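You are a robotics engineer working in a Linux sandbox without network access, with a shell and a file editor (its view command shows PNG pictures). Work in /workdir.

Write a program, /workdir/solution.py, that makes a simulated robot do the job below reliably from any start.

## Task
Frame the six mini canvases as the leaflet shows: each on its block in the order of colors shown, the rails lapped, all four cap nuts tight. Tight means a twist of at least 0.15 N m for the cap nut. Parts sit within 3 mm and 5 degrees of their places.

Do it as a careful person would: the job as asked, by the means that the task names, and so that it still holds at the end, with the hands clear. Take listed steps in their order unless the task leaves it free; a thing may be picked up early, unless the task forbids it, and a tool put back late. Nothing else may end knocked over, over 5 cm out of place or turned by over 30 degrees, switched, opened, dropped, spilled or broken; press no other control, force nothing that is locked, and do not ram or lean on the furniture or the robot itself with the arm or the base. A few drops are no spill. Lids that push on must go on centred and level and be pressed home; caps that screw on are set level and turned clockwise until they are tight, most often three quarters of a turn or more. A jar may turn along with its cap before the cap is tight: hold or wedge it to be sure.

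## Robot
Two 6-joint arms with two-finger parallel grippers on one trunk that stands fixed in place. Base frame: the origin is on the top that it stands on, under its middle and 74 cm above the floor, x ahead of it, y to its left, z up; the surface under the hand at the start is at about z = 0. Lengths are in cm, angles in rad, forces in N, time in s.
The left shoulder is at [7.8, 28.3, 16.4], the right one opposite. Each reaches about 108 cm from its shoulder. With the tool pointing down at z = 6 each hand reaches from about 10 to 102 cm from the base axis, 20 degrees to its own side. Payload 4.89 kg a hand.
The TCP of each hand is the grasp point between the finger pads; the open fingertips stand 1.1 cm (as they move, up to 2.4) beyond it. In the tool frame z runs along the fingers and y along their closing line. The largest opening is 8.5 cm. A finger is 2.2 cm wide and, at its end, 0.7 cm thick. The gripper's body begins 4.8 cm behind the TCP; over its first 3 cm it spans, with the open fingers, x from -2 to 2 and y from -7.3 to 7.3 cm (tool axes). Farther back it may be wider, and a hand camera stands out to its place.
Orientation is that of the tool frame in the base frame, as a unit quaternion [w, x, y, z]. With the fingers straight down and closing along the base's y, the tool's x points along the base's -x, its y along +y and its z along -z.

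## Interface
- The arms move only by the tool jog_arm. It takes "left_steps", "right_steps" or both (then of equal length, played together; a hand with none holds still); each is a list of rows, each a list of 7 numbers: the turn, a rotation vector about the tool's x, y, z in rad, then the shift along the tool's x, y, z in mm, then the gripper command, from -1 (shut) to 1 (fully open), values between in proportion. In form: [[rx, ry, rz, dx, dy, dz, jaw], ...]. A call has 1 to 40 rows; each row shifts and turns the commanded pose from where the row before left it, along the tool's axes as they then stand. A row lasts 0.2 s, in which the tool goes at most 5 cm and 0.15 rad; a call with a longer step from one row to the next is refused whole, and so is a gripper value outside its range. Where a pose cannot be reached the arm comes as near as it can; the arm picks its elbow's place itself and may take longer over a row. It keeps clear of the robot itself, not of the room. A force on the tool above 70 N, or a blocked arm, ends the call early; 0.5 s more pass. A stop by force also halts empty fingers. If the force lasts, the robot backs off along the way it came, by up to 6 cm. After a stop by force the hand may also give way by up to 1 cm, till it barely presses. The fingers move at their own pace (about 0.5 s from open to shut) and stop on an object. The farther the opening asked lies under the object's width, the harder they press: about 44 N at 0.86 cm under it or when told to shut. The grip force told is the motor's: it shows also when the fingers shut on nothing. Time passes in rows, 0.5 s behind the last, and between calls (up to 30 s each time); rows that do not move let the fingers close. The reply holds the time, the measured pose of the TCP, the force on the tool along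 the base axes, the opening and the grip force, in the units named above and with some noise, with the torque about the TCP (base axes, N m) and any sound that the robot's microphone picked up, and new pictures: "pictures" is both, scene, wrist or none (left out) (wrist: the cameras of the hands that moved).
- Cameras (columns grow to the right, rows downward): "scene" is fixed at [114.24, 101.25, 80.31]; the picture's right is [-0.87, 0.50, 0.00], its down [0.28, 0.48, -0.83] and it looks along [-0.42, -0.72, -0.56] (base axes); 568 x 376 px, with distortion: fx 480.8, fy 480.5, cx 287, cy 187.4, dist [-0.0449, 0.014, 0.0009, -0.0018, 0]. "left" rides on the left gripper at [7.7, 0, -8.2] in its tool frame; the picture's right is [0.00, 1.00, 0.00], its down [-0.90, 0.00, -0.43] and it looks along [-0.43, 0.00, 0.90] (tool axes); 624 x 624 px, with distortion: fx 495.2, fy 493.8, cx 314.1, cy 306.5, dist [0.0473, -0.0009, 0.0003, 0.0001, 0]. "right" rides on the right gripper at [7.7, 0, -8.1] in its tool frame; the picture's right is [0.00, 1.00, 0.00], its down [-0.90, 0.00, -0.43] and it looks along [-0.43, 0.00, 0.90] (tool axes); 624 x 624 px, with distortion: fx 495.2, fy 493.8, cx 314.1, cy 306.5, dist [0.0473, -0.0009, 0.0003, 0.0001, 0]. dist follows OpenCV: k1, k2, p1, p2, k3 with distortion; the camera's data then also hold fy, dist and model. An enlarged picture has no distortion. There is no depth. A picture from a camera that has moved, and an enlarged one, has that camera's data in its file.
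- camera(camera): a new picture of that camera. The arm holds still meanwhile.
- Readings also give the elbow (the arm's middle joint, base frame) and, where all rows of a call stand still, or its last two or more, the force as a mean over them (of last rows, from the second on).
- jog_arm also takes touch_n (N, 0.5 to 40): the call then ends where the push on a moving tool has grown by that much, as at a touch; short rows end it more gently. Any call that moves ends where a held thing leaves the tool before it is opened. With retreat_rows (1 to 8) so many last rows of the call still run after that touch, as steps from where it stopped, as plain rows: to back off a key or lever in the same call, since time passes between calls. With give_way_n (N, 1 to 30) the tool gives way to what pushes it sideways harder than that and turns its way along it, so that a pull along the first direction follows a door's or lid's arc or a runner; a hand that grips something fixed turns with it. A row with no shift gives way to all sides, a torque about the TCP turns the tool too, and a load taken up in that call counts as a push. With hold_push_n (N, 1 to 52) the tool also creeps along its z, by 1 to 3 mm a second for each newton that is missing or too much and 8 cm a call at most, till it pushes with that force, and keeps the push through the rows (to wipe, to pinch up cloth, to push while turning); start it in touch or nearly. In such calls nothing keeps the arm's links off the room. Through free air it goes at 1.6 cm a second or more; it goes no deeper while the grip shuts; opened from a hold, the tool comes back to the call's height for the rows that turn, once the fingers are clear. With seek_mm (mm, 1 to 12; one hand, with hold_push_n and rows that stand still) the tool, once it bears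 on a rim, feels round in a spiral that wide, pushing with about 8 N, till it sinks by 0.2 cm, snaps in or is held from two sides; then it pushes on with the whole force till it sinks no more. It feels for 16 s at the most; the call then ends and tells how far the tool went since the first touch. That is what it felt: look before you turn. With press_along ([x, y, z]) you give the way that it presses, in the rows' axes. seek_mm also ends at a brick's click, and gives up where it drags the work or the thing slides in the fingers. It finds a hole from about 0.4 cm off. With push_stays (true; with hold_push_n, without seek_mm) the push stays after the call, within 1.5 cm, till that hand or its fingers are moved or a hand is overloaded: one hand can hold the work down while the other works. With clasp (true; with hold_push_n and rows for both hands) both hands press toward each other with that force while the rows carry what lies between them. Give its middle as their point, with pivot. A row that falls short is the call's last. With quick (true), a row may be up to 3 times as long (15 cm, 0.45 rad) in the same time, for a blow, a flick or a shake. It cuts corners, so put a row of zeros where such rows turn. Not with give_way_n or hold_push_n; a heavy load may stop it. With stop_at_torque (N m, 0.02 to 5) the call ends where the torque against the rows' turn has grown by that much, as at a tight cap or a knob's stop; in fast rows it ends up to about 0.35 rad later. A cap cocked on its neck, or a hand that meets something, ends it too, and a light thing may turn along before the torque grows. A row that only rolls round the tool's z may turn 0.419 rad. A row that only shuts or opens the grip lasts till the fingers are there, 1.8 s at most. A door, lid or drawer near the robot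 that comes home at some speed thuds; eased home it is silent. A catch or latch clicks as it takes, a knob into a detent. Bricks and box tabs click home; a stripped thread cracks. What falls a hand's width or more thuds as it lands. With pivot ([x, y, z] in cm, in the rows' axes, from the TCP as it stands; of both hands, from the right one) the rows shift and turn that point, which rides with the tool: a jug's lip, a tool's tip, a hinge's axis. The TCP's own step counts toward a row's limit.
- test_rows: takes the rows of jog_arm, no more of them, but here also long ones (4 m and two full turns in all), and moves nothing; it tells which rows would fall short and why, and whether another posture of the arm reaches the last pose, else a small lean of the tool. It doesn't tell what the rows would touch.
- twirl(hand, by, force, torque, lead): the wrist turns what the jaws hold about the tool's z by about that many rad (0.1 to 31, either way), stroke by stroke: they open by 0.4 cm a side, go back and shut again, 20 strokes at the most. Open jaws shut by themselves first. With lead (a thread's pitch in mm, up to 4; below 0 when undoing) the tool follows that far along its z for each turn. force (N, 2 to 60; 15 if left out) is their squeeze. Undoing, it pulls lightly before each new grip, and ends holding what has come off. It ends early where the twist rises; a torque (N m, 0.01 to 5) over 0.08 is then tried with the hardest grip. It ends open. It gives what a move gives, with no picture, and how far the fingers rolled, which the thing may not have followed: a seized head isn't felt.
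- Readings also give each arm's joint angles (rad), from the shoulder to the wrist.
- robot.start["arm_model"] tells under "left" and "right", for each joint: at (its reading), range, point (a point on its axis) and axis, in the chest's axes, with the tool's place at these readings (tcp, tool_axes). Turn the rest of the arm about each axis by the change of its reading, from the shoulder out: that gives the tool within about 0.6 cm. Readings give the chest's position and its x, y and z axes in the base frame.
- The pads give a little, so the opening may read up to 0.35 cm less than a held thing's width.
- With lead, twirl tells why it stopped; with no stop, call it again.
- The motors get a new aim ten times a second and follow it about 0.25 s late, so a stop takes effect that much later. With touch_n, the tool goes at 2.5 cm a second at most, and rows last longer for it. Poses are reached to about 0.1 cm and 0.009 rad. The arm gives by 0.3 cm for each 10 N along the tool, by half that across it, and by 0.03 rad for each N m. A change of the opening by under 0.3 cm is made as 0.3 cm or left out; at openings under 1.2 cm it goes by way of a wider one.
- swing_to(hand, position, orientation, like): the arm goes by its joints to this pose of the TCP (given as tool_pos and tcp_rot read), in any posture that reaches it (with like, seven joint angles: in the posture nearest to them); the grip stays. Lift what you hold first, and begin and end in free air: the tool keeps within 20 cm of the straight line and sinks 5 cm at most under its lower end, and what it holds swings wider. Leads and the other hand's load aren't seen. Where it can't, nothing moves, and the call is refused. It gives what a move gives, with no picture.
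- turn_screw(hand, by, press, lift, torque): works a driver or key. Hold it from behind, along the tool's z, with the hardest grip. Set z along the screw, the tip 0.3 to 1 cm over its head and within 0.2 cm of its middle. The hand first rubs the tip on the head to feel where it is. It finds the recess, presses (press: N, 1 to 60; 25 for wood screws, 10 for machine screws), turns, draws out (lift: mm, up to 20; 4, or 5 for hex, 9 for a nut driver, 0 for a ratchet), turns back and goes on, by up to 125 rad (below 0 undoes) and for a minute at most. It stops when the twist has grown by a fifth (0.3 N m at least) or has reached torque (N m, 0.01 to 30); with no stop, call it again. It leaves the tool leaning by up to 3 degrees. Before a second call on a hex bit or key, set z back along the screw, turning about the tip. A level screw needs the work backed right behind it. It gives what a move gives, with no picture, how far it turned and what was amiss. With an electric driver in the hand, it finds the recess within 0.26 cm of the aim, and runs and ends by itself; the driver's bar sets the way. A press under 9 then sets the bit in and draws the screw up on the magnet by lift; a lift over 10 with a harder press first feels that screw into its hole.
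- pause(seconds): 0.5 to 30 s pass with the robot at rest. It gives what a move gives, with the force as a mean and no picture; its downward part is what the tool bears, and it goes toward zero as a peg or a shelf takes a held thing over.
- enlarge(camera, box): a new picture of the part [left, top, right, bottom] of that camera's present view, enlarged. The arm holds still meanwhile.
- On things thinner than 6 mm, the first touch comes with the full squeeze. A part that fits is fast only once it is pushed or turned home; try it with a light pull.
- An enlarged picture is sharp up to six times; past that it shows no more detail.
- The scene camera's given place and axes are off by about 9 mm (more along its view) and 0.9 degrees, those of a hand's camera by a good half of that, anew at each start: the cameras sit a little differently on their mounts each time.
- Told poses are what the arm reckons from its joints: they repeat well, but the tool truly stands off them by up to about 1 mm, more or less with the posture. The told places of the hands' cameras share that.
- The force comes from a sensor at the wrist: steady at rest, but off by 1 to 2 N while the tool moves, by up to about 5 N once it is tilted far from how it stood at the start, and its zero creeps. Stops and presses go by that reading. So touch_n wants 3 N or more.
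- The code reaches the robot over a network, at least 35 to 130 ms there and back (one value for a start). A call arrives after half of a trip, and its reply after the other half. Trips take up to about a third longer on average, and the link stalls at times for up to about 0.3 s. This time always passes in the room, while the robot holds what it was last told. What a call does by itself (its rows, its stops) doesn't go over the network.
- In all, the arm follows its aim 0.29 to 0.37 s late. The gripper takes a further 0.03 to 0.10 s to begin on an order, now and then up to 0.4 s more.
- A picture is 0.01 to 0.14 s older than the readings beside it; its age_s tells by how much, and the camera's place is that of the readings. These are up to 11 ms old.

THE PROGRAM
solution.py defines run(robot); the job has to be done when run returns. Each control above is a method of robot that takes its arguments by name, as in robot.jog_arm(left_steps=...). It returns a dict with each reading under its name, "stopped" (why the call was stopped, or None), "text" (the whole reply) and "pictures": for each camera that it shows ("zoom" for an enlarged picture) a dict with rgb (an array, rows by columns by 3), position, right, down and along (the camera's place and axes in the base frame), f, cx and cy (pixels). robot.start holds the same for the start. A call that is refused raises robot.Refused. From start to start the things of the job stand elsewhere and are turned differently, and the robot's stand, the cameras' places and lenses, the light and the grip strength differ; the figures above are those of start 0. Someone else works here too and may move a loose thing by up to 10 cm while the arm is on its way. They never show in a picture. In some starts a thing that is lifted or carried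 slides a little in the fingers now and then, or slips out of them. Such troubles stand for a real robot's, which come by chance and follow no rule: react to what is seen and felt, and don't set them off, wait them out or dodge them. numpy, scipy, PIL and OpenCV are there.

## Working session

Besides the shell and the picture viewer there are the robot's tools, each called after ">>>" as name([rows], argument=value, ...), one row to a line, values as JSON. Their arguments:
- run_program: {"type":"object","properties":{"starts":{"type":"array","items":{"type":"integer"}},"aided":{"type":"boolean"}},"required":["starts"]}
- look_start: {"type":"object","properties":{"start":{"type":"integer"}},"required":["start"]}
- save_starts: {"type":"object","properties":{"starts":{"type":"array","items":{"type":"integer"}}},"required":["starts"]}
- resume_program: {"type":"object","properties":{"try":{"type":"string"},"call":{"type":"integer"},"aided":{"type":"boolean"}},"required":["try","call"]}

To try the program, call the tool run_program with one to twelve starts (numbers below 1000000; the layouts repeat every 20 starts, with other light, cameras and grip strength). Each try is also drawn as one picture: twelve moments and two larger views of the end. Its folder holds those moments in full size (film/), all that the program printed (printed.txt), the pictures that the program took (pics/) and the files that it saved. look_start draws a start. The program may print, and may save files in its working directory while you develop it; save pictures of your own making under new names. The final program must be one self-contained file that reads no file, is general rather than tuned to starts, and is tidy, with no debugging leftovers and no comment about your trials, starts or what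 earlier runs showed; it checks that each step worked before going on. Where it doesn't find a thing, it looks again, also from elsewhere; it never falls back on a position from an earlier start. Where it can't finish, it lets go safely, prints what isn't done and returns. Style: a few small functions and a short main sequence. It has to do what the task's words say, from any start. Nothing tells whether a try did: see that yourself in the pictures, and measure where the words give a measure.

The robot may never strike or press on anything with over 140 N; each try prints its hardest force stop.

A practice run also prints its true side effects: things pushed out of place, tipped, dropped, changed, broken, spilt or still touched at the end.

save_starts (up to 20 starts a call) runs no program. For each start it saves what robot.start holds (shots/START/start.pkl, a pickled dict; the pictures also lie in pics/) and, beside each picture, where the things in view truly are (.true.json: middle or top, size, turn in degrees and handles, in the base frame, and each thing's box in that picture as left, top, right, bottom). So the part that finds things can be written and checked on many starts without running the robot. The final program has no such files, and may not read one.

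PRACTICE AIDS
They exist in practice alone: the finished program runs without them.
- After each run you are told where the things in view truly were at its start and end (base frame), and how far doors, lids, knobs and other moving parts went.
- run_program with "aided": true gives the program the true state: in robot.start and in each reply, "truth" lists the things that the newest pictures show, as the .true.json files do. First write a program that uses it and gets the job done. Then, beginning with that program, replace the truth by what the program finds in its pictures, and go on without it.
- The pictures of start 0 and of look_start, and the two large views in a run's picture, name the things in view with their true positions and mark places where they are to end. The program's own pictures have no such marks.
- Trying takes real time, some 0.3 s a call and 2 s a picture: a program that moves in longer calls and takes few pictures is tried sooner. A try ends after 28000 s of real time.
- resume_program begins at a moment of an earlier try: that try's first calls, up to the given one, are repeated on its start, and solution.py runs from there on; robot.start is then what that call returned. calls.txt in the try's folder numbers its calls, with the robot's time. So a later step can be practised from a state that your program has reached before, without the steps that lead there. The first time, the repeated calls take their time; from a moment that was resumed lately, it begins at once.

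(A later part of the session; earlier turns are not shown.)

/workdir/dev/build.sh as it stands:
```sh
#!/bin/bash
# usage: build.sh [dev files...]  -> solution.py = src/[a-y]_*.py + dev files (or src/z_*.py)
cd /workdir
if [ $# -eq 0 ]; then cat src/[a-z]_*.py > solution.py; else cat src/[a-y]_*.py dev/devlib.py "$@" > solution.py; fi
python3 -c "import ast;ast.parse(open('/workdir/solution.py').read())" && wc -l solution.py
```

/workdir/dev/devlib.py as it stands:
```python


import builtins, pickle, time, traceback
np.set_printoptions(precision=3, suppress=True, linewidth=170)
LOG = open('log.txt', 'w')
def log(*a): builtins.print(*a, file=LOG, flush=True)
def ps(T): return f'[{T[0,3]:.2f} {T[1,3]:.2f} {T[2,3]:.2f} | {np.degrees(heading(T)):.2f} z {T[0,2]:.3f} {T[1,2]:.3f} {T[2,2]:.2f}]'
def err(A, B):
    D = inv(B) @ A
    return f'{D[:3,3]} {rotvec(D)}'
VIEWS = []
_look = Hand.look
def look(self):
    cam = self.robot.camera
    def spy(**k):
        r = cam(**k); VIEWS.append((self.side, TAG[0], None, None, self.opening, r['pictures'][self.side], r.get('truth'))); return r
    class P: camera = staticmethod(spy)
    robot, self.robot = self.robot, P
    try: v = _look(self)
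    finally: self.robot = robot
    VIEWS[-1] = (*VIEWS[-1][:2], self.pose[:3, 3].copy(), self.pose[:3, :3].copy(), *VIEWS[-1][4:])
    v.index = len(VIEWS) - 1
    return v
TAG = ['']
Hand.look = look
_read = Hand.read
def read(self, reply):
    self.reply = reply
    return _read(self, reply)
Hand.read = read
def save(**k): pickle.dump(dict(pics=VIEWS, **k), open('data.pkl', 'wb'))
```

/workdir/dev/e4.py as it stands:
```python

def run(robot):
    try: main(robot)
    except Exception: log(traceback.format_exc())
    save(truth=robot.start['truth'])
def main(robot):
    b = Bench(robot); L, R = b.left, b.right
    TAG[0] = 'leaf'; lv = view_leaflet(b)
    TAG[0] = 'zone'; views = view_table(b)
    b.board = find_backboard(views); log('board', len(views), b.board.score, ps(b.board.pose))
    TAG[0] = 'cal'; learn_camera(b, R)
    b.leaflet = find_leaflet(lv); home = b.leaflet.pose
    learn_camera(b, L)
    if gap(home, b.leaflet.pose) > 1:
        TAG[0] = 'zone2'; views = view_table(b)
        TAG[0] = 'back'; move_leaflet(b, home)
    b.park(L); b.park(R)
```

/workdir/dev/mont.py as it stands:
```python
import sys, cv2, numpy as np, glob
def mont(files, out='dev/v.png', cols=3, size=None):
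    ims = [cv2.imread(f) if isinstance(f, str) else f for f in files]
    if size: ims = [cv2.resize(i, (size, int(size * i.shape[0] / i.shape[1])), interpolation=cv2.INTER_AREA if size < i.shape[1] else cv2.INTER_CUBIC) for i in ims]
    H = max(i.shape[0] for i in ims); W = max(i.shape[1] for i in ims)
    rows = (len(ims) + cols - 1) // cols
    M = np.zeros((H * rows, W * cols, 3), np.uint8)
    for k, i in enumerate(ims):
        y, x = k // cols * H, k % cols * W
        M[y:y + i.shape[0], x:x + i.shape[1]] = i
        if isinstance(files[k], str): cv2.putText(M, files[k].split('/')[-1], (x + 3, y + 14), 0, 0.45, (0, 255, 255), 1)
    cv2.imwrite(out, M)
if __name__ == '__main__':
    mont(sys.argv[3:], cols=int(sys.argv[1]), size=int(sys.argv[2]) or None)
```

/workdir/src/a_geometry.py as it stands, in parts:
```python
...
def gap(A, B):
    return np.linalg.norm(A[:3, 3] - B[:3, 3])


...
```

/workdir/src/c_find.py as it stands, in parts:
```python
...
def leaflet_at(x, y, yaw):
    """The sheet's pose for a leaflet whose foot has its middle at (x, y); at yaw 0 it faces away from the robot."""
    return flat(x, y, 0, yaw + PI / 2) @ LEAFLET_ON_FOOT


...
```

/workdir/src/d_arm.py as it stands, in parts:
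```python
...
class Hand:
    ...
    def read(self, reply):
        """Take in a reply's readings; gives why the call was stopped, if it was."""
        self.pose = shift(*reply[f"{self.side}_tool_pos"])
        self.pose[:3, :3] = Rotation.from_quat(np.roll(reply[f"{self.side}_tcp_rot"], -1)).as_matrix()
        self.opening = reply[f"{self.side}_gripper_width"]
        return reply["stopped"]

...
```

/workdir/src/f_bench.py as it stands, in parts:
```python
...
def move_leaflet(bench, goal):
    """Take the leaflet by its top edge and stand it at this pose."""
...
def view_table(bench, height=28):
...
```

>>> run_program(starts=[38,24], aided=true)

```text
start 38: the program ran to its end; ended at 92 s after 57 calls; force stops 0; side effects: none; picture: runs/017_start38/film.png
truly, at the start (base frame, cm): frame backboard middle [54.7, 4.1, 2.2], turned 93.0 degrees; long rail middle [57.0, -33.5, 1.9], turned 170.0 degrees; short rail middle [52.8, -27.4, 1.9], turned 176.0 degrees; long rail middle [52.2, -21.5, 1.9], turned 176.0 degrees; short rail middle [53.6, -15.8, 1.9], turned 176.0 degrees; purple mini canvas middle [44.5, 36.0, 1.5], turned 90.0 degrees; pink mini canvas middle [55.5, 44.5, 1.5], turned 90.0 degrees; orange mini canvas middle [46.2, 25.3, 1.5], turned 163.0 degrees; yellow mini canvas middle [55.5, 27.5, 1.5], turned 90.0 degrees; teal mini canvas middle [45.4, 46.4, 1.5], turned 122.0 degrees; blue mini canvas middle [55.5, 36.0, 1.5], turned 90.0 degrees; cap nut middle [63.4, 26.1, 1.6], turned 147.0 degrees; cap nut middle [67.7, 30.8, 1.6], turned 85.0 degrees; cap nut middle [66.7, 35.7, 1.6], turned 16.0 degrees; cap nut middle [67.4, 43.4, 1.6], turned -59.0 degrees; leaflet middle [21.4, 12.9, 13.3], turned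 92.0 degrees
truly, at the end (base frame, cm): frame backboard middle [54.7, 4.1, 2.2], turned 93.0 degrees; long rail middle [57.0, -33.5, 1.9], turned 170.0 degrees; short rail middle [52.8, -27.4, 1.9], turned 176.0 degrees; long rail middle [52.2, -21.5, 1.9], turned 176.0 degrees; short rail middle [53.6, -15.8, 1.9], turned 176.0 degrees; purple mini canvas middle [44.5, 36.0, 1.5], turned 90.0 degrees; pink mini canvas middle [55.5, 44.5, 1.5], turned 90.0 degrees; orange mini canvas middle [46.2, 25.3, 1.5], turned 163.0 degrees; yellow mini canvas middle [55.5, 27.5, 1.5], turned 90.0 degrees; teal mini canvas middle [45.4, 46.4, 1.5], turned 122.0 degrees; blue mini canvas middle [55.5, 36.0, 1.5], turned 90.0 degrees; cap nut middle [63.4, 26.1, 1.6], turned 147.0 degrees; cap nut middle [67.7, 30.8, 1.6], turned 85.0 degrees; cap nut middle [66.7, 35.7, 1.6], turned 16.0 degrees; cap nut middle [67.4, 43.4, 1.6], turned -59.0 degrees; paint-stained t-shirt middle [29.0, -48.5, 5.4], its own corners (two of the hem, then the upper outer ends) [[26.9, -57.9, 0.2], [27.3, -54.2, 0.1], [36.8, -58.4, 2.1], [30.6, -58.0, 0.2]], the middle of its top edge [28.9, -43.6, 9.9], 12% lying open

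start 24: the program ran to its end; ended at 91 s after 57 calls; force stops 0; side effects: none; picture: runs/017_start24/film.png
truly, at the start (base frame, cm): frame backboard middle [50.2, 0.1, 2.2], turned 92.0 degrees; long rail middle [49.7, -37.2, 1.9], turned 179.0 degrees; short rail middle [46.5, -33.5, 1.9], turned 180.0 degrees; long rail middle [50.0, -25.6, 1.9], turned 179.0 degrees; short rail middle [51.1, -19.8, 1.9], turned 179.0 degrees; purple mini canvas middle [47.2, 31.4, 1.5], turned 172.0 degrees; pink mini canvas middle [54.7, 40.7, 1.5], turned -53.0 degrees; orange mini canvas middle [50.6, 20.5, 1.5], turned 26.0 degrees; yellow mini canvas middle [61.3, 23.1, 1.5], turned 74.0 degrees; teal mini canvas middle [44.5, 39.5, 1.5], turned 90.0 degrees; blue mini canvas middle [55.5, 31.0, 1.5], turned 90.0 degrees; cap nut middle [69.8, 34.8, 1.0], turned 99.0 degrees; cap nut middle [65.5, 29.6, 1.6], turned -80.0 degrees; cap nut middle [67.4, 39.2, 1.6], turned -51.0 degrees; cap nut middle [62.3, 40.5, 1.6], turned 35.0 degrees; parts board middle [49.9, -28.5, 0.5], turned 89.0 degrees
truly, at the end (base frame, cm): frame backboard middle [50.2, 0.1, 2.2], turned 92.0 degrees; long rail middle [49.7, -37.2, 1.9], turned 179.0 degrees; short rail middle [46.5, -33.5, 1.9], turned 180.0 degrees; long rail middle [50.0, -25.6, 1.9], turned 179.0 degrees; short rail middle [51.1, -19.8, 1.9], turned 179.0 degrees; purple mini canvas middle [47.2, 31.4, 1.5], turned 172.0 degrees; pink mini canvas middle [54.7, 40.7, 1.5], turned -53.0 degrees; orange mini canvas middle [50.6, 20.5, 1.5], turned 26.0 degrees; yellow mini canvas middle [61.3, 23.1, 1.5], turned 74.0 degrees; teal mini canvas middle [44.5, 39.5, 1.5], turned 90.0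 degrees; blue mini canvas middle [55.5, 31.0, 1.5], turned 90.0 degrees; cap nut middle [69.8, 34.8, 1.0], turned 99.0 degrees; cap nut middle [65.5, 29.6, 1.6], turned -80.0 degrees; cap nut middle [67.4, 39.2, 1.6], turned -51.0 degrees; cap nut middle [62.3, 40.5, 1.6], turned 35.0 degrees; paint-stained t-shirt middle [29.0, -53.5, 5.4], its own corners (two of the hem, then the upper outer ends) [[26.9, -62.9, 0.2], [27.3, -59.2, 0.1], [36.8, -63.4, 2.1], [30.6, -63.0, 0.2]], the middle of its top edge [28.9, -48.6, 9.9], 12% lying open
```

```bash
cd /workdir && cat runs/017*/log.txt | cut -c1-220
```

```text
leaflet 0.97 [25.57 9.58 0.00 | 90.01 z 0.000 -0.000 1.00]
board 12 0.5338141941831411 [50.18 0.42 0.00 | 92.04 z 0.000 -0.000 1.00]
cal right 0.25 [50.32 0.04 0.00 | 91.97 z 0.000 0.000 1.00] [-0.444 -0.285  0.299] [-0.01   0.002  0.002] [-0.021 -0.007]
cal left 0.37 [50.30 0.02 0.00 | 92.24 z 0.000 0.000 1.00] [ 0.575 -0.706 -0.269] [-0.005 -0.01  -0.001] [0.09 0.11]
leaflet 0.98 [23.47 12.51 0.00 | 89.51 z 0.000 0.000 1.00]
board 12 0.5175041962677916 [54.25 3.99 0.00 | 93.16 z -0.000 -0.000 1.00]
cal right 0.24 [54.85 4.08 0.00 | 93.14 z 0.000 0.000 1.00] [-0.059  0.281  0.507] [-0.005  0.005  0.004] [0.004 0.033]
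cal left 0.26 [54.71 4.15 0.00 | 93.16 z 0.000 0.000 1.00] [0.427 0.141 0.975] [ 0.008  0.01  -0.004] [0.017 0.031]
```

```bash
cd /workdir && python3 - <<'E'
s=open('dev/e4.py').read()
s=s.replace("    if gap(home, b.leaflet.pose) > 1:\n        TAG[0] = 'zone2'; views = view_table(b)\n","    if home[1, 3] > 4.5:\n        TAG[0] = 'aside'; move_leaflet(b, leaflet_at(20.5, -8, 0))\n")
open('dev/e4.py','w').write(s)
E
dev/build.sh dev/e4.py
```

```text
1031 solution.py
```

>>> run_program(starts=[20,21,22,23,25,26,27,28,29], aided=true)

```text
start 20: the program ran to its end; ended at 92 s after 57 calls; force stops 0; side effects: none; picture: runs/018_start20/film.png
truly, at the start (base frame, cm): frame backboard middle [56.8, 1.0, 2.2], turned -174.0 degrees; long rail middle [59.2, -36.6, 1.9], turned -176.0 degrees; short rail middle [59.8, -30.7, 1.9], turned -176.0 degrees; long rail middle [58.4, -25.0, 1.9], turned -176.0 degrees; short rail middle [59.0, -19.2, 1.9], turned -176.0 degrees; purple mini canvas middle [49.5, 31.0, 1.5], turned 90.0 degrees; pink mini canvas middle [58.4, 41.4, 1.5], turned 8.0 degrees; orange mini canvas middle [49.5, 22.5, 1.5], turned 90.0 degrees; yellow mini canvas middle [57.9, 22.3, 1.5], turned -157.0 degrees; teal mini canvas middle [49.5, 39.5, 1.5], turned 90.0 degrees; blue mini canvas middle [57.6, 31.5, 1.5], turned 3.0 degrees; cap nut middle [69.5, 22.3, 1.6], turned 90.0 degrees; cap nut middle [65.8, 28.3, 1.6], turned 125.0 degrees; cap nut middle [71.0, 30.1, 1.6], turned 101.0 degrees; cap nut middle [74.9, 38.8, 1.0], turned 91.0 degrees; parts board middle [57.5, 31.0, 0.5], turned 90.0 degrees
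truly, at the end (base frame, cm): frame backboard middle [56.8, 1.0, 2.2], turned -174.0 degrees; long rail middle [59.2, -36.6, 1.9], turned -176.0 degrees; short rail middle [59.8, -30.7, 1.9], turned -176.0 degrees; long rail middle [58.4, -25.0, 1.9], turned -176.0 degrees; short rail middle [59.0, -19.2, 1.9], turned -176.0 degrees; purple mini canvas middle [49.5, 31.0, 1.5], turned 90.0 degrees; pink mini canvas middle [58.4, 41.4, 1.5], turned 8.0 degrees; orange mini canvas middle [49.5, 22.5, 1.5], turned 90.0 degrees; yellow mini canvas middle [57.9, 22.3, 1.5], turned -157.0 degrees; teal mini canvas middle [49.5, 39.5, 1.5], turned 90.0 degrees; blue mini canvas middle [57.6, 31.5, 1.5], turned 3.0 degrees; cap nut middle [69.5, 22.3, 1.6], turned 90.0 degrees; cap nut middle [65.8, 28.3, 1.6], turned 125.0 degrees; cap nut middle [71.0, 30.1, 1.6], turned 101.0 degrees; cap nut middle [74.9, 38.8, 1.0], turned 91.0 degrees; paint-stained t-shirt middle [34.0, -53.5, 5.4], its own corners (two of the hem, then the upper outer ends) [[31.9, -62.9, 0.2], [32.3, -59.2, 0.1], [41.8, -63.4, 2.1], [35.6, -63.0, 0.2]], the middle of its top edge [33.9, -48.6, 9.9], 12% lying open

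start 21: the program ran to its end; ended at 106 s after 67 calls; force stops 0; side effects: none; picture: runs/018_start21/film.png
truly, at the start (base frame, cm): frame backboard middle [50.2, 0.6, 2.2], turned -12.0 degrees; long rail middle [49.3, -37.6, 1.9], turned 170.0 degrees; short rail middle [51.3, -32.1, 1.9], turned 170.0 degrees; long rail middle [51.3, -26.2, 1.9], turned 170.0 degrees; short rail middle [48.0, -20.1, 1.9], turned -12.0 degrees; purple mini canvas middle [44.5, 31.0, 1.5], turned 90.0 degrees; pink mini canvas middle [55.5, 39.5, 1.5], turned 90.0 degrees; orange mini canvas middle [46.7, 20.1, 1.5], turned -18.0 degrees; yellow mini canvas middle [58.7, 19.4, 1.5], turned -91.0 degrees; teal mini canvas middle [44.5, 39.5, 1.5], turned 90.0 degrees; blue mini canvas middle [54.0, 30.7, 1.5], turned 175.0 degrees; cap nut middle [67.6, 35.8, 1.6], turned 93.0 degrees; cap nut middle [69.9, 24.0, 1.0], turned 85.0 degrees; cap nut middle [62.4, 30.1, 1.6], turned -66.0 degrees; cap nut middle [59.9, 34.3, 1.6], turned 125.0 degrees; parts board middle [52.5, 31.0, 0.5], turned 90.0 degrees
truly, at the end (base frame, cm): frame backboard middle [50.2, 0.6, 2.2], turned -12.0 degrees; long rail middle [49.3, -37.6, 1.9], turned 170.0 degrees; short rail middle [51.3, -32.1, 1.9], turned 170.0 degrees; long rail middle [51.3, -26.2, 1.9], turned 170.0 degrees; short rail middle [48.0, -20.1, 1.9], turned -12.0 degrees; purple mini canvas middle [44.5, 31.0, 1.5], turned 90.0 degrees; pink mini canvas middle [55.5, 39.5, 1.5], turned 90.0 degrees; orange mini canvas middle [46.7, 20.1, 1.5], turned -18.0 degrees; yellow mini canvas middle [58.7, 19.4, 1.5], turned -91.0 degrees; teal mini canvas middle [44.5, 39.5, 1.5], turned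 90.0 degrees; blue mini canvas middle [54.0, 30.7, 1.5], turned 175.0 degrees; cap nut middle [67.6, 35.8, 1.6], turned 93.0 degrees; cap nut middle [69.9, 24.0, 1.0], turned 85.0 degrees; cap nut middle [62.4, 30.1, 1.6], turned -66.0 degrees; cap nut middle [59.9, 34.3, 1.6], turned 125.0 degrees; leaflet middle [20.5, -8.1, 13.3], turned 90.0 degrees

start 22: the program ran to its end; ended at 90 s after 55 calls; force stops 0; side effects: none; picture: runs/018_start22/film.png
truly, at the start (base frame, cm): frame backboard middle [58.5, 0.1, 2.2], turned 77.0 degrees; long rail middle [54.6, -40.0, 1.9], turned -180.0 degrees; short rail middle [57.7, -33.1, 1.9], turned -179.0 degrees; long rail middle [56.6, -27.3, 1.9], turned -179.0 degrees; short rail middle [57.5, -21.5, 1.9], turned -179.0 degrees; purple mini canvas middle [44.5, 31.0, 1.5], turned 90.0 degrees; pink mini canvas middle [55.5, 39.5, 1.5], turned 90.0 degrees; orange mini canvas middle [45.7, 20.7, 1.5], turned -178.0 degrees; yellow mini canvas middle [55.5, 22.5, 1.5], turned 90.0 degrees; teal mini canvas middle [46.6, 38.8, 1.5], turned -80.0 degrees; blue mini canvas middle [56.9, 30.8, 1.5], turned -176.0 degrees; cap nut middle [66.1, 17.1, 1.0], turned -5.0 degrees; cap nut middle [64.5, 28.1, 1.6], turned 90.0 degrees; cap nut middle [62.1, 20.9, 1.6], turned 164.0 degrees; cap nut middle [63.8, 38.1, 1.6], turned -153.0 degrees; parts board middle [52.5, 31.0, 0.5], turned 90.0 degrees
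truly, at the end (base frame, cm): frame backboard middle [58.5, 0.1, 2.2], turned 77.0 degrees; long rail middle [54.6, -40.0, 1.9], turned -180.0 degrees; short rail middle [57.7, -33.1, 1.9], turned -179.0 degrees; long rail middle [56.6, -27.3, 1.9], turned -179.0 degrees; short rail middle [57.5, -21.5, 1.9], turned -179.0 degrees; purple mini canvas middle [44.5, 31.0, 1.5], turned 90.0 degrees; pink mini canvas middle [55.5, 39.5, 1.5], turned 90.0 degrees; orange mini canvas middle [45.7, 20.7, 1.5], turned -178.0 degrees; yellow mini canvas middle [55.5, 22.5, 1.5], turned 90.0 degrees; teal mini canvas middle [46.6, 38.8, 1.5], turned -80.0 degrees; blue mini canvas middle [56.9, 30.8, 1.5], turned -176.0 degrees; cap nut middle [66.1, 17.1, 1.0], turned -5.0 degrees; cap nut middle [64.5, 28.1, 1.6], turned 90.0 degrees; cap nut middle [62.1, 20.9, 1.6], turned 164.0 degrees; cap nut middle [63.8, 38.1, 1.6], turned -153.0 degrees; paint-stained t-shirt middle [29.0, -53.5, 5.4], its own corners (two of the hem, then the upper outer ends) [[26.9, -62.9, 0.2], [27.3, -59.2, 0.1], [36.8, -63.4, 2.1], [30.6, -63.0, 0.2]], the middle of its top edge [28.9, -48.6, 9.9], 12% lying open

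start 23: the program ran to its end; ended at 89 s after 57 calls; force stops 0; side effects: none; picture: runs/018_start23/film.png
truly, at the start (base frame, cm): frame backboard middle [47.6, 3.5, 2.2], turned 90.0 degrees; long rail middle [48.8, -39.4, 1.9], turned -9.0 degrees; short rail middle [54.1, -32.3, 1.9], turned 177.0 degrees; long rail middle [53.5, -26.5, 1.9], turned 177.0 degrees; short rail middle [54.8, -15.1, 1.1], turned -5.0 degrees; purple mini canvas middle [44.5, 31.0, 1.5], turned 90.0 degrees; pink mini canvas middle [55.5, 39.5, 1.5], turned 90.0 degrees; orange mini canvas middle [46.4, 23.4, 1.5], turned 90.0 degrees; yellow mini canvas middle [55.5, 22.5, 1.5], turned 90.0 degrees; teal mini canvas middle [44.5, 39.5, 1.5], turned 90.0 degrees; blue mini canvas middle [55.5, 31.0, 1.5], turned 90.0 degrees; cap nut middle [64.5, 22.3, 1.6], turned 90.0 degrees; cap nut middle [70.0, 21.9, 1.0], turned -93.0 degrees; cap nut middle [66.4, 36.4, 1.6], turned 143.0 degrees; cap nut middle [63.6, 26.2, 1.6], turned 68.0 degrees; parts board middle [52.5, 31.0, 0.5], turned 90.0 degrees
truly, at the end (base frame, cm): frame backboard middle [47.6, 3.5, 2.2], turned 90.0 degrees; long rail middle [48.8, -39.4, 1.9], turned -9.0 degrees; short rail middle [54.1, -32.3, 1.9], turned 177.0 degrees; long rail middle [53.5, -26.5, 1.9], turned 177.0 degrees; short rail middle [54.8, -15.1, 1.1], turned -5.0 degrees; purple mini canvas middle [44.5, 31.0, 1.5], turned 90.0 degrees; pink mini canvas middle [55.5, 39.5, 1.5], turned 90.0 degrees; orange mini canvas middle [46.4, 23.4, 1.5], turned 90.0 degrees; yellow mini canvas middle [55.5, 22.5, 1.5], turned 90.0 degrees; teal mini canvas middle [44.5, 39.5, 1.5], turned 90.0 degrees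; blue mini canvas middle [55.5, 31.0, 1.5], turned 90.0 degrees; cap nut middle [64.5, 22.3, 1.6], turned 90.0 degrees; cap nut middle [70.0, 21.9, 1.0], turned -93.0 degrees; cap nut middle [66.4, 36.4, 1.6], turned 143.0 degrees; cap nut middle [63.6, 26.2, 1.6], turned 68.0 degrees; paint-stained t-shirt middle [29.0, -53.5, 5.4], its own corners (two of the hem, then the upper outer ends) [[26.9, -62.9, 0.2], [27.3, -59.2, 0.1], [36.8, -63.4, 2.1], [30.6, -63.0, 0.2]], the middle of its top edge [28.9, -48.6, 9.9], 12% lying open

start 25: the program ran to its end; ended at 86 s after 57 calls; force stops 0; side effects: none; picture: runs/018_start25/film.png
truly, at the start (base frame, cm): frame backboard middle [53.9, -4.0, 2.2], turned 1.0 degrees; long rail middle [54.2, -39.0, 1.9], turned 176.0 degrees; short rail middle [55.6, -33.2, 1.9], turned 176.0 degrees; long rail middle [59.5, -27.5, 1.9], turned 170.0 degrees; short rail middle [56.5, -21.7, 1.9], turned 176.0 degrees; purple mini canvas middle [49.5, 31.0, 1.5], turned 90.0 degrees; pink mini canvas middle [60.5, 39.5, 1.5], turned 90.0 degrees; orange mini canvas middle [50.7, 22.2, 1.5], turned 106.0 degrees; yellow mini canvas middle [60.5, 22.5, 1.5], turned 90.0 degrees; teal mini canvas middle [49.5, 39.5, 1.5], turned 90.0 degrees; blue mini canvas middle [60.5, 31.0, 1.5], turned 90.0 degrees; cap nut middle [74.5, 18.2, 1.0], turned 58.0 degrees; cap nut middle [74.8, 27.2, 1.0], turned 83.0 degrees; cap nut middle [67.2, 26.8, 1.6], turned 76.0 degrees; cap nut middle [67.2, 41.0, 1.6], turned -144.0 degrees; parts board middle [54.8, -30.3, 0.5], turned 86.0 degrees
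truly, at the end (base frame, cm): frame backboard middle [53.9, -4.0, 2.2], turned 1.0 degrees; long rail middle [54.2, -39.0, 1.9], turned 176.0 degrees; short rail middle [55.6, -33.2, 1.9], turned 176.0 degrees; long rail middle [59.5, -27.5, 1.9], turned 170.0 degrees; short rail middle [56.5, -21.7, 1.9], turned 176.0 degrees; purple mini canvas middle [49.5, 31.0, 1.5], turned 90.0 degrees; pink mini canvas middle [60.5, 39.5, 1.5], turned 90.0 degrees; orange mini canvas middle [50.7, 22.2, 1.5], turned 106.0 degrees; yellow mini canvas middle [60.5, 22.5, 1.5], turned 90.0 degrees; teal mini canvas middle [49.5, 39.5, 1.5], turned 90.0 degrees; blue mini canvas middle [60.5, 31.0, 1.5], turned 90.0 degrees; cap nut middle [74.5, 18.2, 1.0], turned 58.0 degrees; cap nut middle [74.8, 27.2, 1.0], turned 83.0 degrees; cap nut middle [67.2, 26.8, 1.6], turned 76.0 degrees; cap nut middle [67.2, 41.0, 1.6], turned -144.0 degrees; paint-stained t-shirt middle [34.0, -53.5, 5.4], its own corners (two of the hem, then the upper outer ends) [[31.9, -62.9, 0.2], [32.3, -59.2, 0.1], [41.8, -63.4, 2.1], [35.6, -63.0, 0.2]], the middle of its top edge [33.9, -48.6, 9.9], 12% lying open

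start 26: the program ran to its end; ended at 95 s after 57 calls; force stops 0; side effects: none; picture: runs/018_start26/film.png
truly, at the start (base frame, cm): frame backboard middle [52.7, 5.9, 2.2], turned -158.0 degrees; long rail middle [54.4, -33.4, 1.9], turned 179.0 degrees; short rail middle [53.0, -25.3, 1.9], turned -2.0 degrees; long rail middle [54.6, -21.8, 1.9], turned 179.0 degrees; short rail middle [55.7, -16.0, 1.9], turned 179.0 degrees; purple mini canvas middle [44.5, 36.0, 1.5], turned 90.0 degrees; pink mini canvas middle [57.5, 43.3, 1.5], turned -91.0 degrees; orange mini canvas middle [46.0, 29.4, 1.5], turned -97.0 degrees; yellow mini canvas middle [58.8, 28.0, 1.5], turned 14.0 degrees; teal mini canvas middle [44.9, 45.4, 1.5], turned -134.0 degrees; blue mini canvas middle [55.5, 36.0, 1.5], turned 90.0 degrees; cap nut middle [64.5, 27.3, 1.6], turned 90.0 degrees; cap nut middle [66.8, 32.6, 1.6], turned 161.0 degrees; cap nut middle [52.7, 28.5, 1.6], turned 29.0 degrees; cap nut middle [66.5, 43.1, 1.6], turned -117.0 degrees; parts board middle [52.5, 36.0, 0.5], turned 90.0 degrees
truly, at the end (base frame, cm): frame backboard middle [52.7, 5.9, 2.2], turned -158.0 degrees; long rail middle [54.4, -33.4, 1.9], turned 179.0 degrees; short rail middle [53.0, -25.3, 1.9], turned -2.0 degrees; long rail middle [54.6, -21.8, 1.9], turned 179.0 degrees; short rail middle [55.7, -16.0, 1.9], turned 179.0 degrees; purple mini canvas middle [44.5, 36.0, 1.5], turned 90.0 degrees; pink mini canvas middle [57.5, 43.3, 1.5], turned -91.0 degrees; orange mini canvas middle [46.0, 29.4, 1.5], turned -97.0 degrees; yellow mini canvas middle [58.8, 28.0, 1.5], turned 14.0 degrees; teal mini canvas middle [44.9, 45.4, 1.5], turned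 -134.0 degrees; blue mini canvas middle [55.5, 36.0, 1.5], turned 90.0 degrees; cap nut middle [64.5, 27.3, 1.6], turned 90.0 degrees; cap nut middle [66.8, 32.6, 1.6], turned 161.0 degrees; cap nut middle [52.7, 28.5, 1.6], turned 29.0 degrees; cap nut middle [66.5, 43.1, 1.6], turned -117.0 degrees; paint-stained t-shirt middle [29.0, -48.5, 5.4], its own corners (two of the hem, then the upper outer ends) [[26.9, -57.9, 0.2], [27.3, -54.2, 0.1], [36.8, -58.4, 2.1], [30.6, -58.0, 0.2]], the middle of its top edge [28.9, -43.6, 9.9], 12% lying open

start 27: the program ran to its end; ended at 93 s after 57 calls; force stops 0; side effects: none; picture: runs/018_start27/film.png
truly, at the start (base frame, cm): frame backboard middle [65.9, 3.9, 2.2], turned -91.0 degrees; long rail middle [58.7, -34.7, 1.9], turned -175.0 degrees; short rail middle [58.7, -26.2, 1.9], turned -179.0 degrees; long rail middle [59.8, -20.4, 1.9], turned 10.0 degrees; short rail middle [58.5, -14.6, 1.9], turned -179.0 degrees; purple mini canvas middle [49.5, 36.0, 1.5], turned 90.0 degrees; pink mini canvas middle [63.1, 44.9, 1.5], turned -97.0 degrees; orange mini canvas middle [49.5, 24.4, 1.5], turned 147.0 degrees; yellow mini canvas middle [60.5, 27.5, 1.5], turned 90.0 degrees; teal mini canvas middle [50.8, 46.3, 1.5], turned 47.0 degrees; blue mini canvas middle [60.5, 36.0, 1.5], turned 90.0 degrees; cap nut middle [72.9, 28.0, 1.6], turned 69.0 degrees; cap nut middle [69.5, 33.1, 1.6], turned 90.0 degrees; cap nut middle [71.5, 40.5, 1.6], turned -114.0 degrees; cap nut middle [69.5, 44.7, 1.6], turned 90.0 degrees; parts board middle [57.6, -23.3, 0.5], turned 91.0 degrees
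truly, at the end (base frame, cm): frame backboard middle [65.9, 3.9, 2.2], turned -91.0 degrees; long rail middle [58.7, -34.7, 1.9], turned -175.0 degrees; short rail middle [58.7, -26.2, 1.9], turned -179.0 degrees; long rail middle [59.8, -20.4, 1.9], turned 10.0 degrees; short rail middle [58.5, -14.6, 1.9], turned -179.0 degrees; purple mini canvas middle [49.5, 36.0, 1.5], turned 90.0 degrees; pink mini canvas middle [63.1, 44.9, 1.5], turned -97.0 degrees; orange mini canvas middle [49.5, 24.4, 1.5], turned 147.0 degrees; yellow mini canvas middle [60.5, 27.5, 1.5], turned 90.0 degrees; teal mini canvas middle [50.8, 46.3, 1.5], turned 47.0 degrees; blue mini canvas middle [60.5, 36.0, 1.5], turned 90.0 degrees; cap nut middle [72.9, 28.0, 1.6], turned 69.0 degrees; cap nut middle [69.5, 33.1, 1.6], turned 90.0 degrees; cap nut middle [71.5, 40.5, 1.6], turned -114.0 degrees; cap nut middle [69.5, 44.7, 1.6], turned 90.0 degrees; paint-stained t-shirt middle [34.0, -48.5, 5.4], its own corners (two of the hem, then the upper outer ends) [[31.9, -57.9, 0.2], [32.3, -54.2, 0.1], [41.8, -58.4, 2.1], [35.6, -58.0, 0.2]], the middle of its top edge [33.9, -43.6, 9.9], 12% lying open

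start 28: the program ran to its end; ended at 86 s after 53 calls; force stops 0; side effects: none; picture: runs/018_start28/film.png
truly, at the start (base frame, cm): frame backboard middle [55.7, -0.2, 2.2], turned 89.0 degrees; long rail middle [52.1, -39.2, 1.9], turned -179.0 degrees; short rail middle [53.0, -33.4, 1.9], turned -179.0 degrees; long rail middle [56.0, -24.4, 1.9], turned -179.0 degrees; short rail middle [59.9, -19.6, 1.9], turned 2.0 degrees; purple mini canvas middle [44.5, 31.0, 1.5], turned 90.0 degrees; pink mini canvas middle [55.5, 39.5, 1.5], turned 90.0 degrees; orange mini canvas middle [44.5, 22.5, 1.5], turned 90.0 degrees; yellow mini canvas middle [58.4, 20.6, 1.5], turned 170.0 degrees; teal mini canvas middle [44.5, 39.5, 1.5], turned 90.0 degrees; blue mini canvas middle [54.7, 31.5, 1.5], turned 55.0 degrees; cap nut middle [67.2, 18.0, 1.1], turned 137.0 degrees; cap nut middle [63.4, 30.0, 1.6], turned 145.0 degrees; cap nut middle [64.5, 33.9, 1.6], turned 90.0 degrees; cap nut middle [64.4, 41.9, 1.6], turned 135.0 degrees; parts board middle [52.5, 31.0, 0.5], turned 90.0 degrees
truly, at the end (base frame, cm): frame backboard middle [55.7, -0.2, 2.2], turned 89.0 degrees; long rail middle [52.1, -39.2, 1.9], turned -179.0 degrees; short rail middle [53.0, -33.4, 1.9], turned -179.0 degrees; long rail middle [56.0, -24.4, 1.9], turned -179.0 degrees; short rail middle [59.9, -19.6, 1.9], turned 2.0 degrees; purple mini canvas middle [44.5, 31.0, 1.5], turned 90.0 degrees; pink mini canvas middle [55.5, 39.5, 1.5], turned 90.0 degrees; orange mini canvas middle [44.5, 22.5, 1.5], turned 90.0 degrees; yellow mini canvas middle [58.4, 20.6, 1.5], turned 170.0 degrees; teal mini canvas middle [44.5, 39.5, 1.5], turned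 90.0 degrees; blue mini canvas middle [54.7, 31.5, 1.5], turned 55.0 degrees; cap nut middle [67.2, 18.0, 1.1], turned 137.0 degrees; cap nut middle [63.4, 30.0, 1.6], turned 145.0 degrees; cap nut middle [64.5, 33.9, 1.6], turned 90.0 degrees; cap nut middle [64.4, 41.9, 1.6], turned 135.0 degrees; paint-stained t-shirt middle [29.0, -53.5, 5.4], its own corners (two of the hem, then the upper outer ends) [[26.9, -62.9, 0.2], [27.3, -59.2, 0.1], [36.8, -63.4, 2.1], [30.6, -63.0, 0.2]], the middle of its top edge [28.9, -48.6, 9.9], 12% lying open

start 29: the program ran to its end; ended at 95 s after 59 calls; force stops 0; side effects: none; picture: runs/018_start29/film.png
truly, at the start (base frame, cm): frame backboard middle [59.2, 1.0, 2.2], turned 17.0 degrees; long rail middle [56.0, -39.7, 1.9], turned 171.0 degrees; short rail middle [57.9, -34.1, 1.9], turned 171.0 degrees; long rail middle [57.8, -28.2, 1.9], turned 171.0 degrees; short rail middle [59.7, -22.7, 1.9], turned 171.0 degrees; purple mini canvas middle [49.5, 31.0, 1.5], turned 90.0 degrees; pink mini canvas middle [60.5, 39.5, 1.5], turned 90.0 degrees; orange mini canvas middle [49.5, 22.5, 1.5], turned 90.0 degrees; yellow mini canvas middle [64.6, 21.7, 1.5], turned -16.0 degrees; teal mini canvas middle [49.5, 39.5, 1.5], turned 90.0 degrees; blue mini canvas middle [60.5, 31.0, 1.5], turned 90.0 degrees; cap nut middle [71.8, 19.7, 1.6], turned 170.0 degrees; cap nut middle [71.5, 32.8, 1.6], turned -52.0 degrees; cap nut middle [74.9, 38.3, 1.0], turned -94.0 degrees; cap nut middle [69.5, 39.7, 1.6], turned 90.0 degrees; parts board middle [57.4, -31.1, 0.5], turned 81.0 degrees
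truly, at the end (base frame, cm): frame backboard middle [59.2, 1.0, 2.2], turned 17.0 degrees; long rail middle [56.0, -39.7, 1.9], turned 171.0 degrees; short rail middle [57.9, -34.1, 1.9], turned 171.0 degrees; long rail middle [57.8, -28.2, 1.9], turned 171.0 degrees; short rail middle [59.7, -22.7, 1.9], turned 171.0 degrees; purple mini canvas middle [49.5, 31.0, 1.5], turned 90.0 degrees; pink mini canvas middle [60.5, 39.5, 1.5], turned 90.0 degrees; orange mini canvas middle [49.5, 22.5, 1.5], turned 90.0 degrees; yellow mini canvas middle [64.6, 21.7, 1.5], turned -16.0 degrees; teal mini canvas middle [49.5, 39.5, 1.5], turned 90.0 degrees; blue mini canvas middle [60.5, 31.0, 1.5], turned 90.0 degrees; cap nut middle [71.8, 19.7, 1.6], turned 170.0 degrees; cap nut middle [71.5, 32.8, 1.6], turned -52.0 degrees; cap nut middle [74.9, 38.3, 1.0], turned -94.0 degrees; cap nut middle [69.5, 39.7, 1.6], turned 90.0 degrees; leaflet middle [24.1, 10.7, 13.3], turned 77.0 degrees
```

```bash
cd /workdir && for d in runs/018*; do echo $d; cut -c1-150 $d/log.txt; done
```

```text
runs/018_start20
leaflet 0.91 [22.92 4.85 0.00 | 100.59 z 0.000 -0.000 1.00]
board 12 0.501025412015472 [57.44 1.14 0.00 | 6.10 z 0.000 0.000 1.00]
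cal right 0.22 [56.78 1.03 0.00 | 6.53 z 0.000 0.000 1.00] [-0.516 -0.13  -0.473] [ 0.011  0.009 -0.009] [-0.008 -0.007]
cal left 0.29 [56.84 1.01 0.00 | 6.22 z 0.000 0.000 1.00] [-0.374  0.299  1.623] [-0.001 -0.008  0.003] [0.022 0.024]
runs/018_start21
leaflet 0.95 [20.33 6.15 0.00 | 87.98 z 0.000 0.000 1.00]
board 12 0.6780748251233443 [49.84 1.03 -0.00 | 168.28 z 0.000 -0.000 1.00]
cal right 0.26 [50.18 0.62 0.00 | 168.09 z 0.000 0.000 1.00] [-0.081 -0.028  0.295] [-0.007 -0.003 -0.007] [-0.067  0.003]
cal left 0.28 [50.16 0.60 0.00 | 168.20 z 0.000 0.000 1.00] [-0.486  0.291  0.054] [-0.001  0.001 -0.003] [-0.047  0.   ]
  leaflet held 0.27 [3.0, 0.2, 4.0] [-0.1, 0.24, -0.07]
  leaflet up 0.27 [2.3, 0.0, -2.2] [-0.12, 0.39, 0.0]
  leaflet down True [ 0.03  -0.092 -0.16 ] [ 0.006 -0.    -0.   ]
Traceback (most recent call last):
  File "solution.py", line 1017, in run
    try: main(robot)
         ~~~~^^^^^^^
  File "solution.py", line 1029, in main
    TAG[0] = 'aside'; move_leaflet(b, leaflet_at(20.5, -8, 0))
                      ~~~~~~~~~~~~^^^^^^^^^^^^^^^^^^^^^^^^^^^^
  File "solution.py", line 856, in move_leaflet
    hand.move(hand.pose @ shift(z=-11))
    ~~~~~~~~~^^^^^^^^^^^^^^^^^^^^^^^^^^
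  File "solution.py", line 627, in move
    raise Setback(f"the {self.side} hand did not get there: {stopped}")
<run_path>.Setback: the right hand did not get there: stopped in row 3 (right hand): the arm was blocked (forearm on something outside); the commanded

runs/018_start22
leaflet 0.91 [23.36 -9.46 0.00 | 79.38 z 0.000 -0.000 1.00]
board 11 0.447858725070532 [58.00 0.20 0.00 | 77.17 z -0.000 -0.000 1.00]
cal right 0.18 [58.42 0.04 0.00 | 77.59 z 0.000 0.000 1.00] [ 0.542 -0.034  0.828] [-0.005 -0.001 -0.012] [0.184 0.155]
cal left 0.24 [58.47 0.08 0.00 | 77.42 z 0.000 0.000 1.00] [-0.072  0.53  -0.703] [-0.007 -0.002 -0.007] [0.028 0.027]
runs/018_start23
leaflet 0.88 [22.89 0.07 0.00 | 94.37 z 0.000 0.000 1.00]
board 12 0.45655043748027274 [47.20 3.34 -0.00 | 90.17 z -0.000 0.000 1.00]
cal right 0.17 [47.52 3.44 0.00 | 90.27 z 0.000 0.000 1.00] [0.114 0.089 0.066] [-0.007  0.001 -0.003] [0.026 0.018]
cal left 0.23 [47.64 3.46 0.00 | 90.43 z 0.000 0.000 1.00] [-0.348 -0.534 -1.152] [ 0.004 -0.    -0.002] [0.019 0.007]
runs/018_start25
leaflet 0.93 [26.01 -2.82 -0.00 | 90.30 z -0.000 0.000 1.00]
board 12 0.6989148275646044 [53.44 -4.06 0.00 | 0.48 z -0.000 -0.000 1.00]
cal right 0.26 [53.81 -4.08 0.00 | 0.67 z 0.000 0.000 1.00] [0.037 0.197 0.16 ] [-0.005 -0.001 -0.006] [0.065 0.036]
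cal left 0.25 [53.84 -4.09 0.00 | 0.69 z 0.000 0.000 1.00] [-0.194  0.543 -0.902] [-0.     0.006  0.01 ] [0.086 0.048]
runs/018_start26
leaflet 0.98 [22.25 -1.70 0.00 | 84.86 z 0.000 0.000 1.00]
board 12 0.5174885533658955 [52.40 6.01 0.00 | 21.86 z -0.000 -0.000 1.00]
cal right 0.18 [52.65 5.98 0.00 | 21.83 z 0.000 0.000 1.00] [ 0.215 -0.121 -0.253] [ 0.002  0.002 -0.009] [-0.02  -0.006]
cal left 0.26 [52.74 5.94 0.00 | 21.75 z 0.000 0.000 1.00] [-0.041  0.327 -0.328] [-0.005  0.     0.005] [-0.004  0.018]
runs/018_start27
leaflet 0.81 [25.04 0.14 0.00 | 79.72 z 0.000 -0.000 1.00]
board 12 0.6351232364589998 [66.50 3.87 -0.00 | 88.91 z -0.000 0.000 1.00]
cal right 0.30 [65.84 4.00 0.00 | 88.90 z 0.000 0.000 1.00] [-0.227  0.135 -0.086] [-0.01   0.004 -0.003] [-0.129 -0.099]
cal left 0.29 [65.87 3.90 0.00 | 89.09 z 0.000 0.000 1.00] [-0.229  0.09  -0.322] [0.017 0.007 0.   ] [-0.034 -0.026]
runs/018_start28
leaflet 0.90 [18.29 -3.88 -0.00 | 83.12 z -0.000 0.000 1.00]
board 10 0.5842793260399805 [55.75 -0.06 0.00 | 89.15 z 0.000 -0.000 1.00]
cal right 0.25 [55.75 -0.09 0.00 | 89.38 z 0.000 0.000 1.00] [-0.121  0.038 -1.364] [ 0.007 -0.005  0.001] [-0.002  0.006]
cal left 0.27 [55.73 -0.15 0.00 | 89.22 z 0.000 0.000 1.00] [-0.03   0.032 -0.423] [ 0.002  0.004 -0.007] [0.01  0.008]
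runs/018_start29
leaflet 0.77 [23.70 11.59 -0.00 | 77.10 z -0.000 -0.000 1.00]
board 12 0.639215003873528 [59.25 1.25 0.00 | 17.42 z -0.000 -0.000 1.00]
cal right 0.23 [59.33 1.14 0.00 | 17.21 z 0.000 0.000 1.00] [0.333 0.2   0.747] [ 0.014 -0.012 -0.001] [0.068 0.023]
cal left 0.20 [59.17 1.14 0.00 | 17.34 z 0.000 0.000 1.00] [ 0.075  0.026 -0.386] [-0.    -0.004  0.001] [0.108 0.069]
Traceback (most recent call last):
  File "solution.py", line 1017, in run
    try: main(robot)
         ~~~~^^^^^^^
  File "solution.py", line 1029, in main
    TAG[0] = 'aside'; move_leaflet(b, leaflet_at(20.5, -8, 0))
                      ~~~~~~~~~~~~^^^^^^^^^^^^^^^^^^^^^^^^^^^^
  File "solution.py", line 843, in move_leaflet
    bench.travel(hand, tool @ shift(z=-11))
    ~~~~~~~~~~~~^^^^^^^^^^^^^^^^^^^^^^^^^^^
  File "solution.py", line 809, in travel
    hand.move(target)
    ~~~~~~~~~^^^^^^^^
  File "solution.py", line 627, in move
    raise Setback(f"the {self.side} hand did not get there: {stopped}")
<run_path>.Setback: the right hand did not get there: None
```

```bash
cd /workdir && ls runs/018_start21/film | tail -4; python3 dev/mont.py 2 0 $(ls runs/018_start21/film/* | tail -4 | head -3) $(ls runs/018_start29/film/* | tail -2 | head -1); grep -h "left_\|right_" /dev/null; tail -3 runs/018_start21/calls.txt
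```

```text
08_81s.png
09_90s.png
10_103s.png
11_106s.png
65 104.1 s jog_arm
66 105.3 s jog_arm
67 106.3 s jog_arm
```

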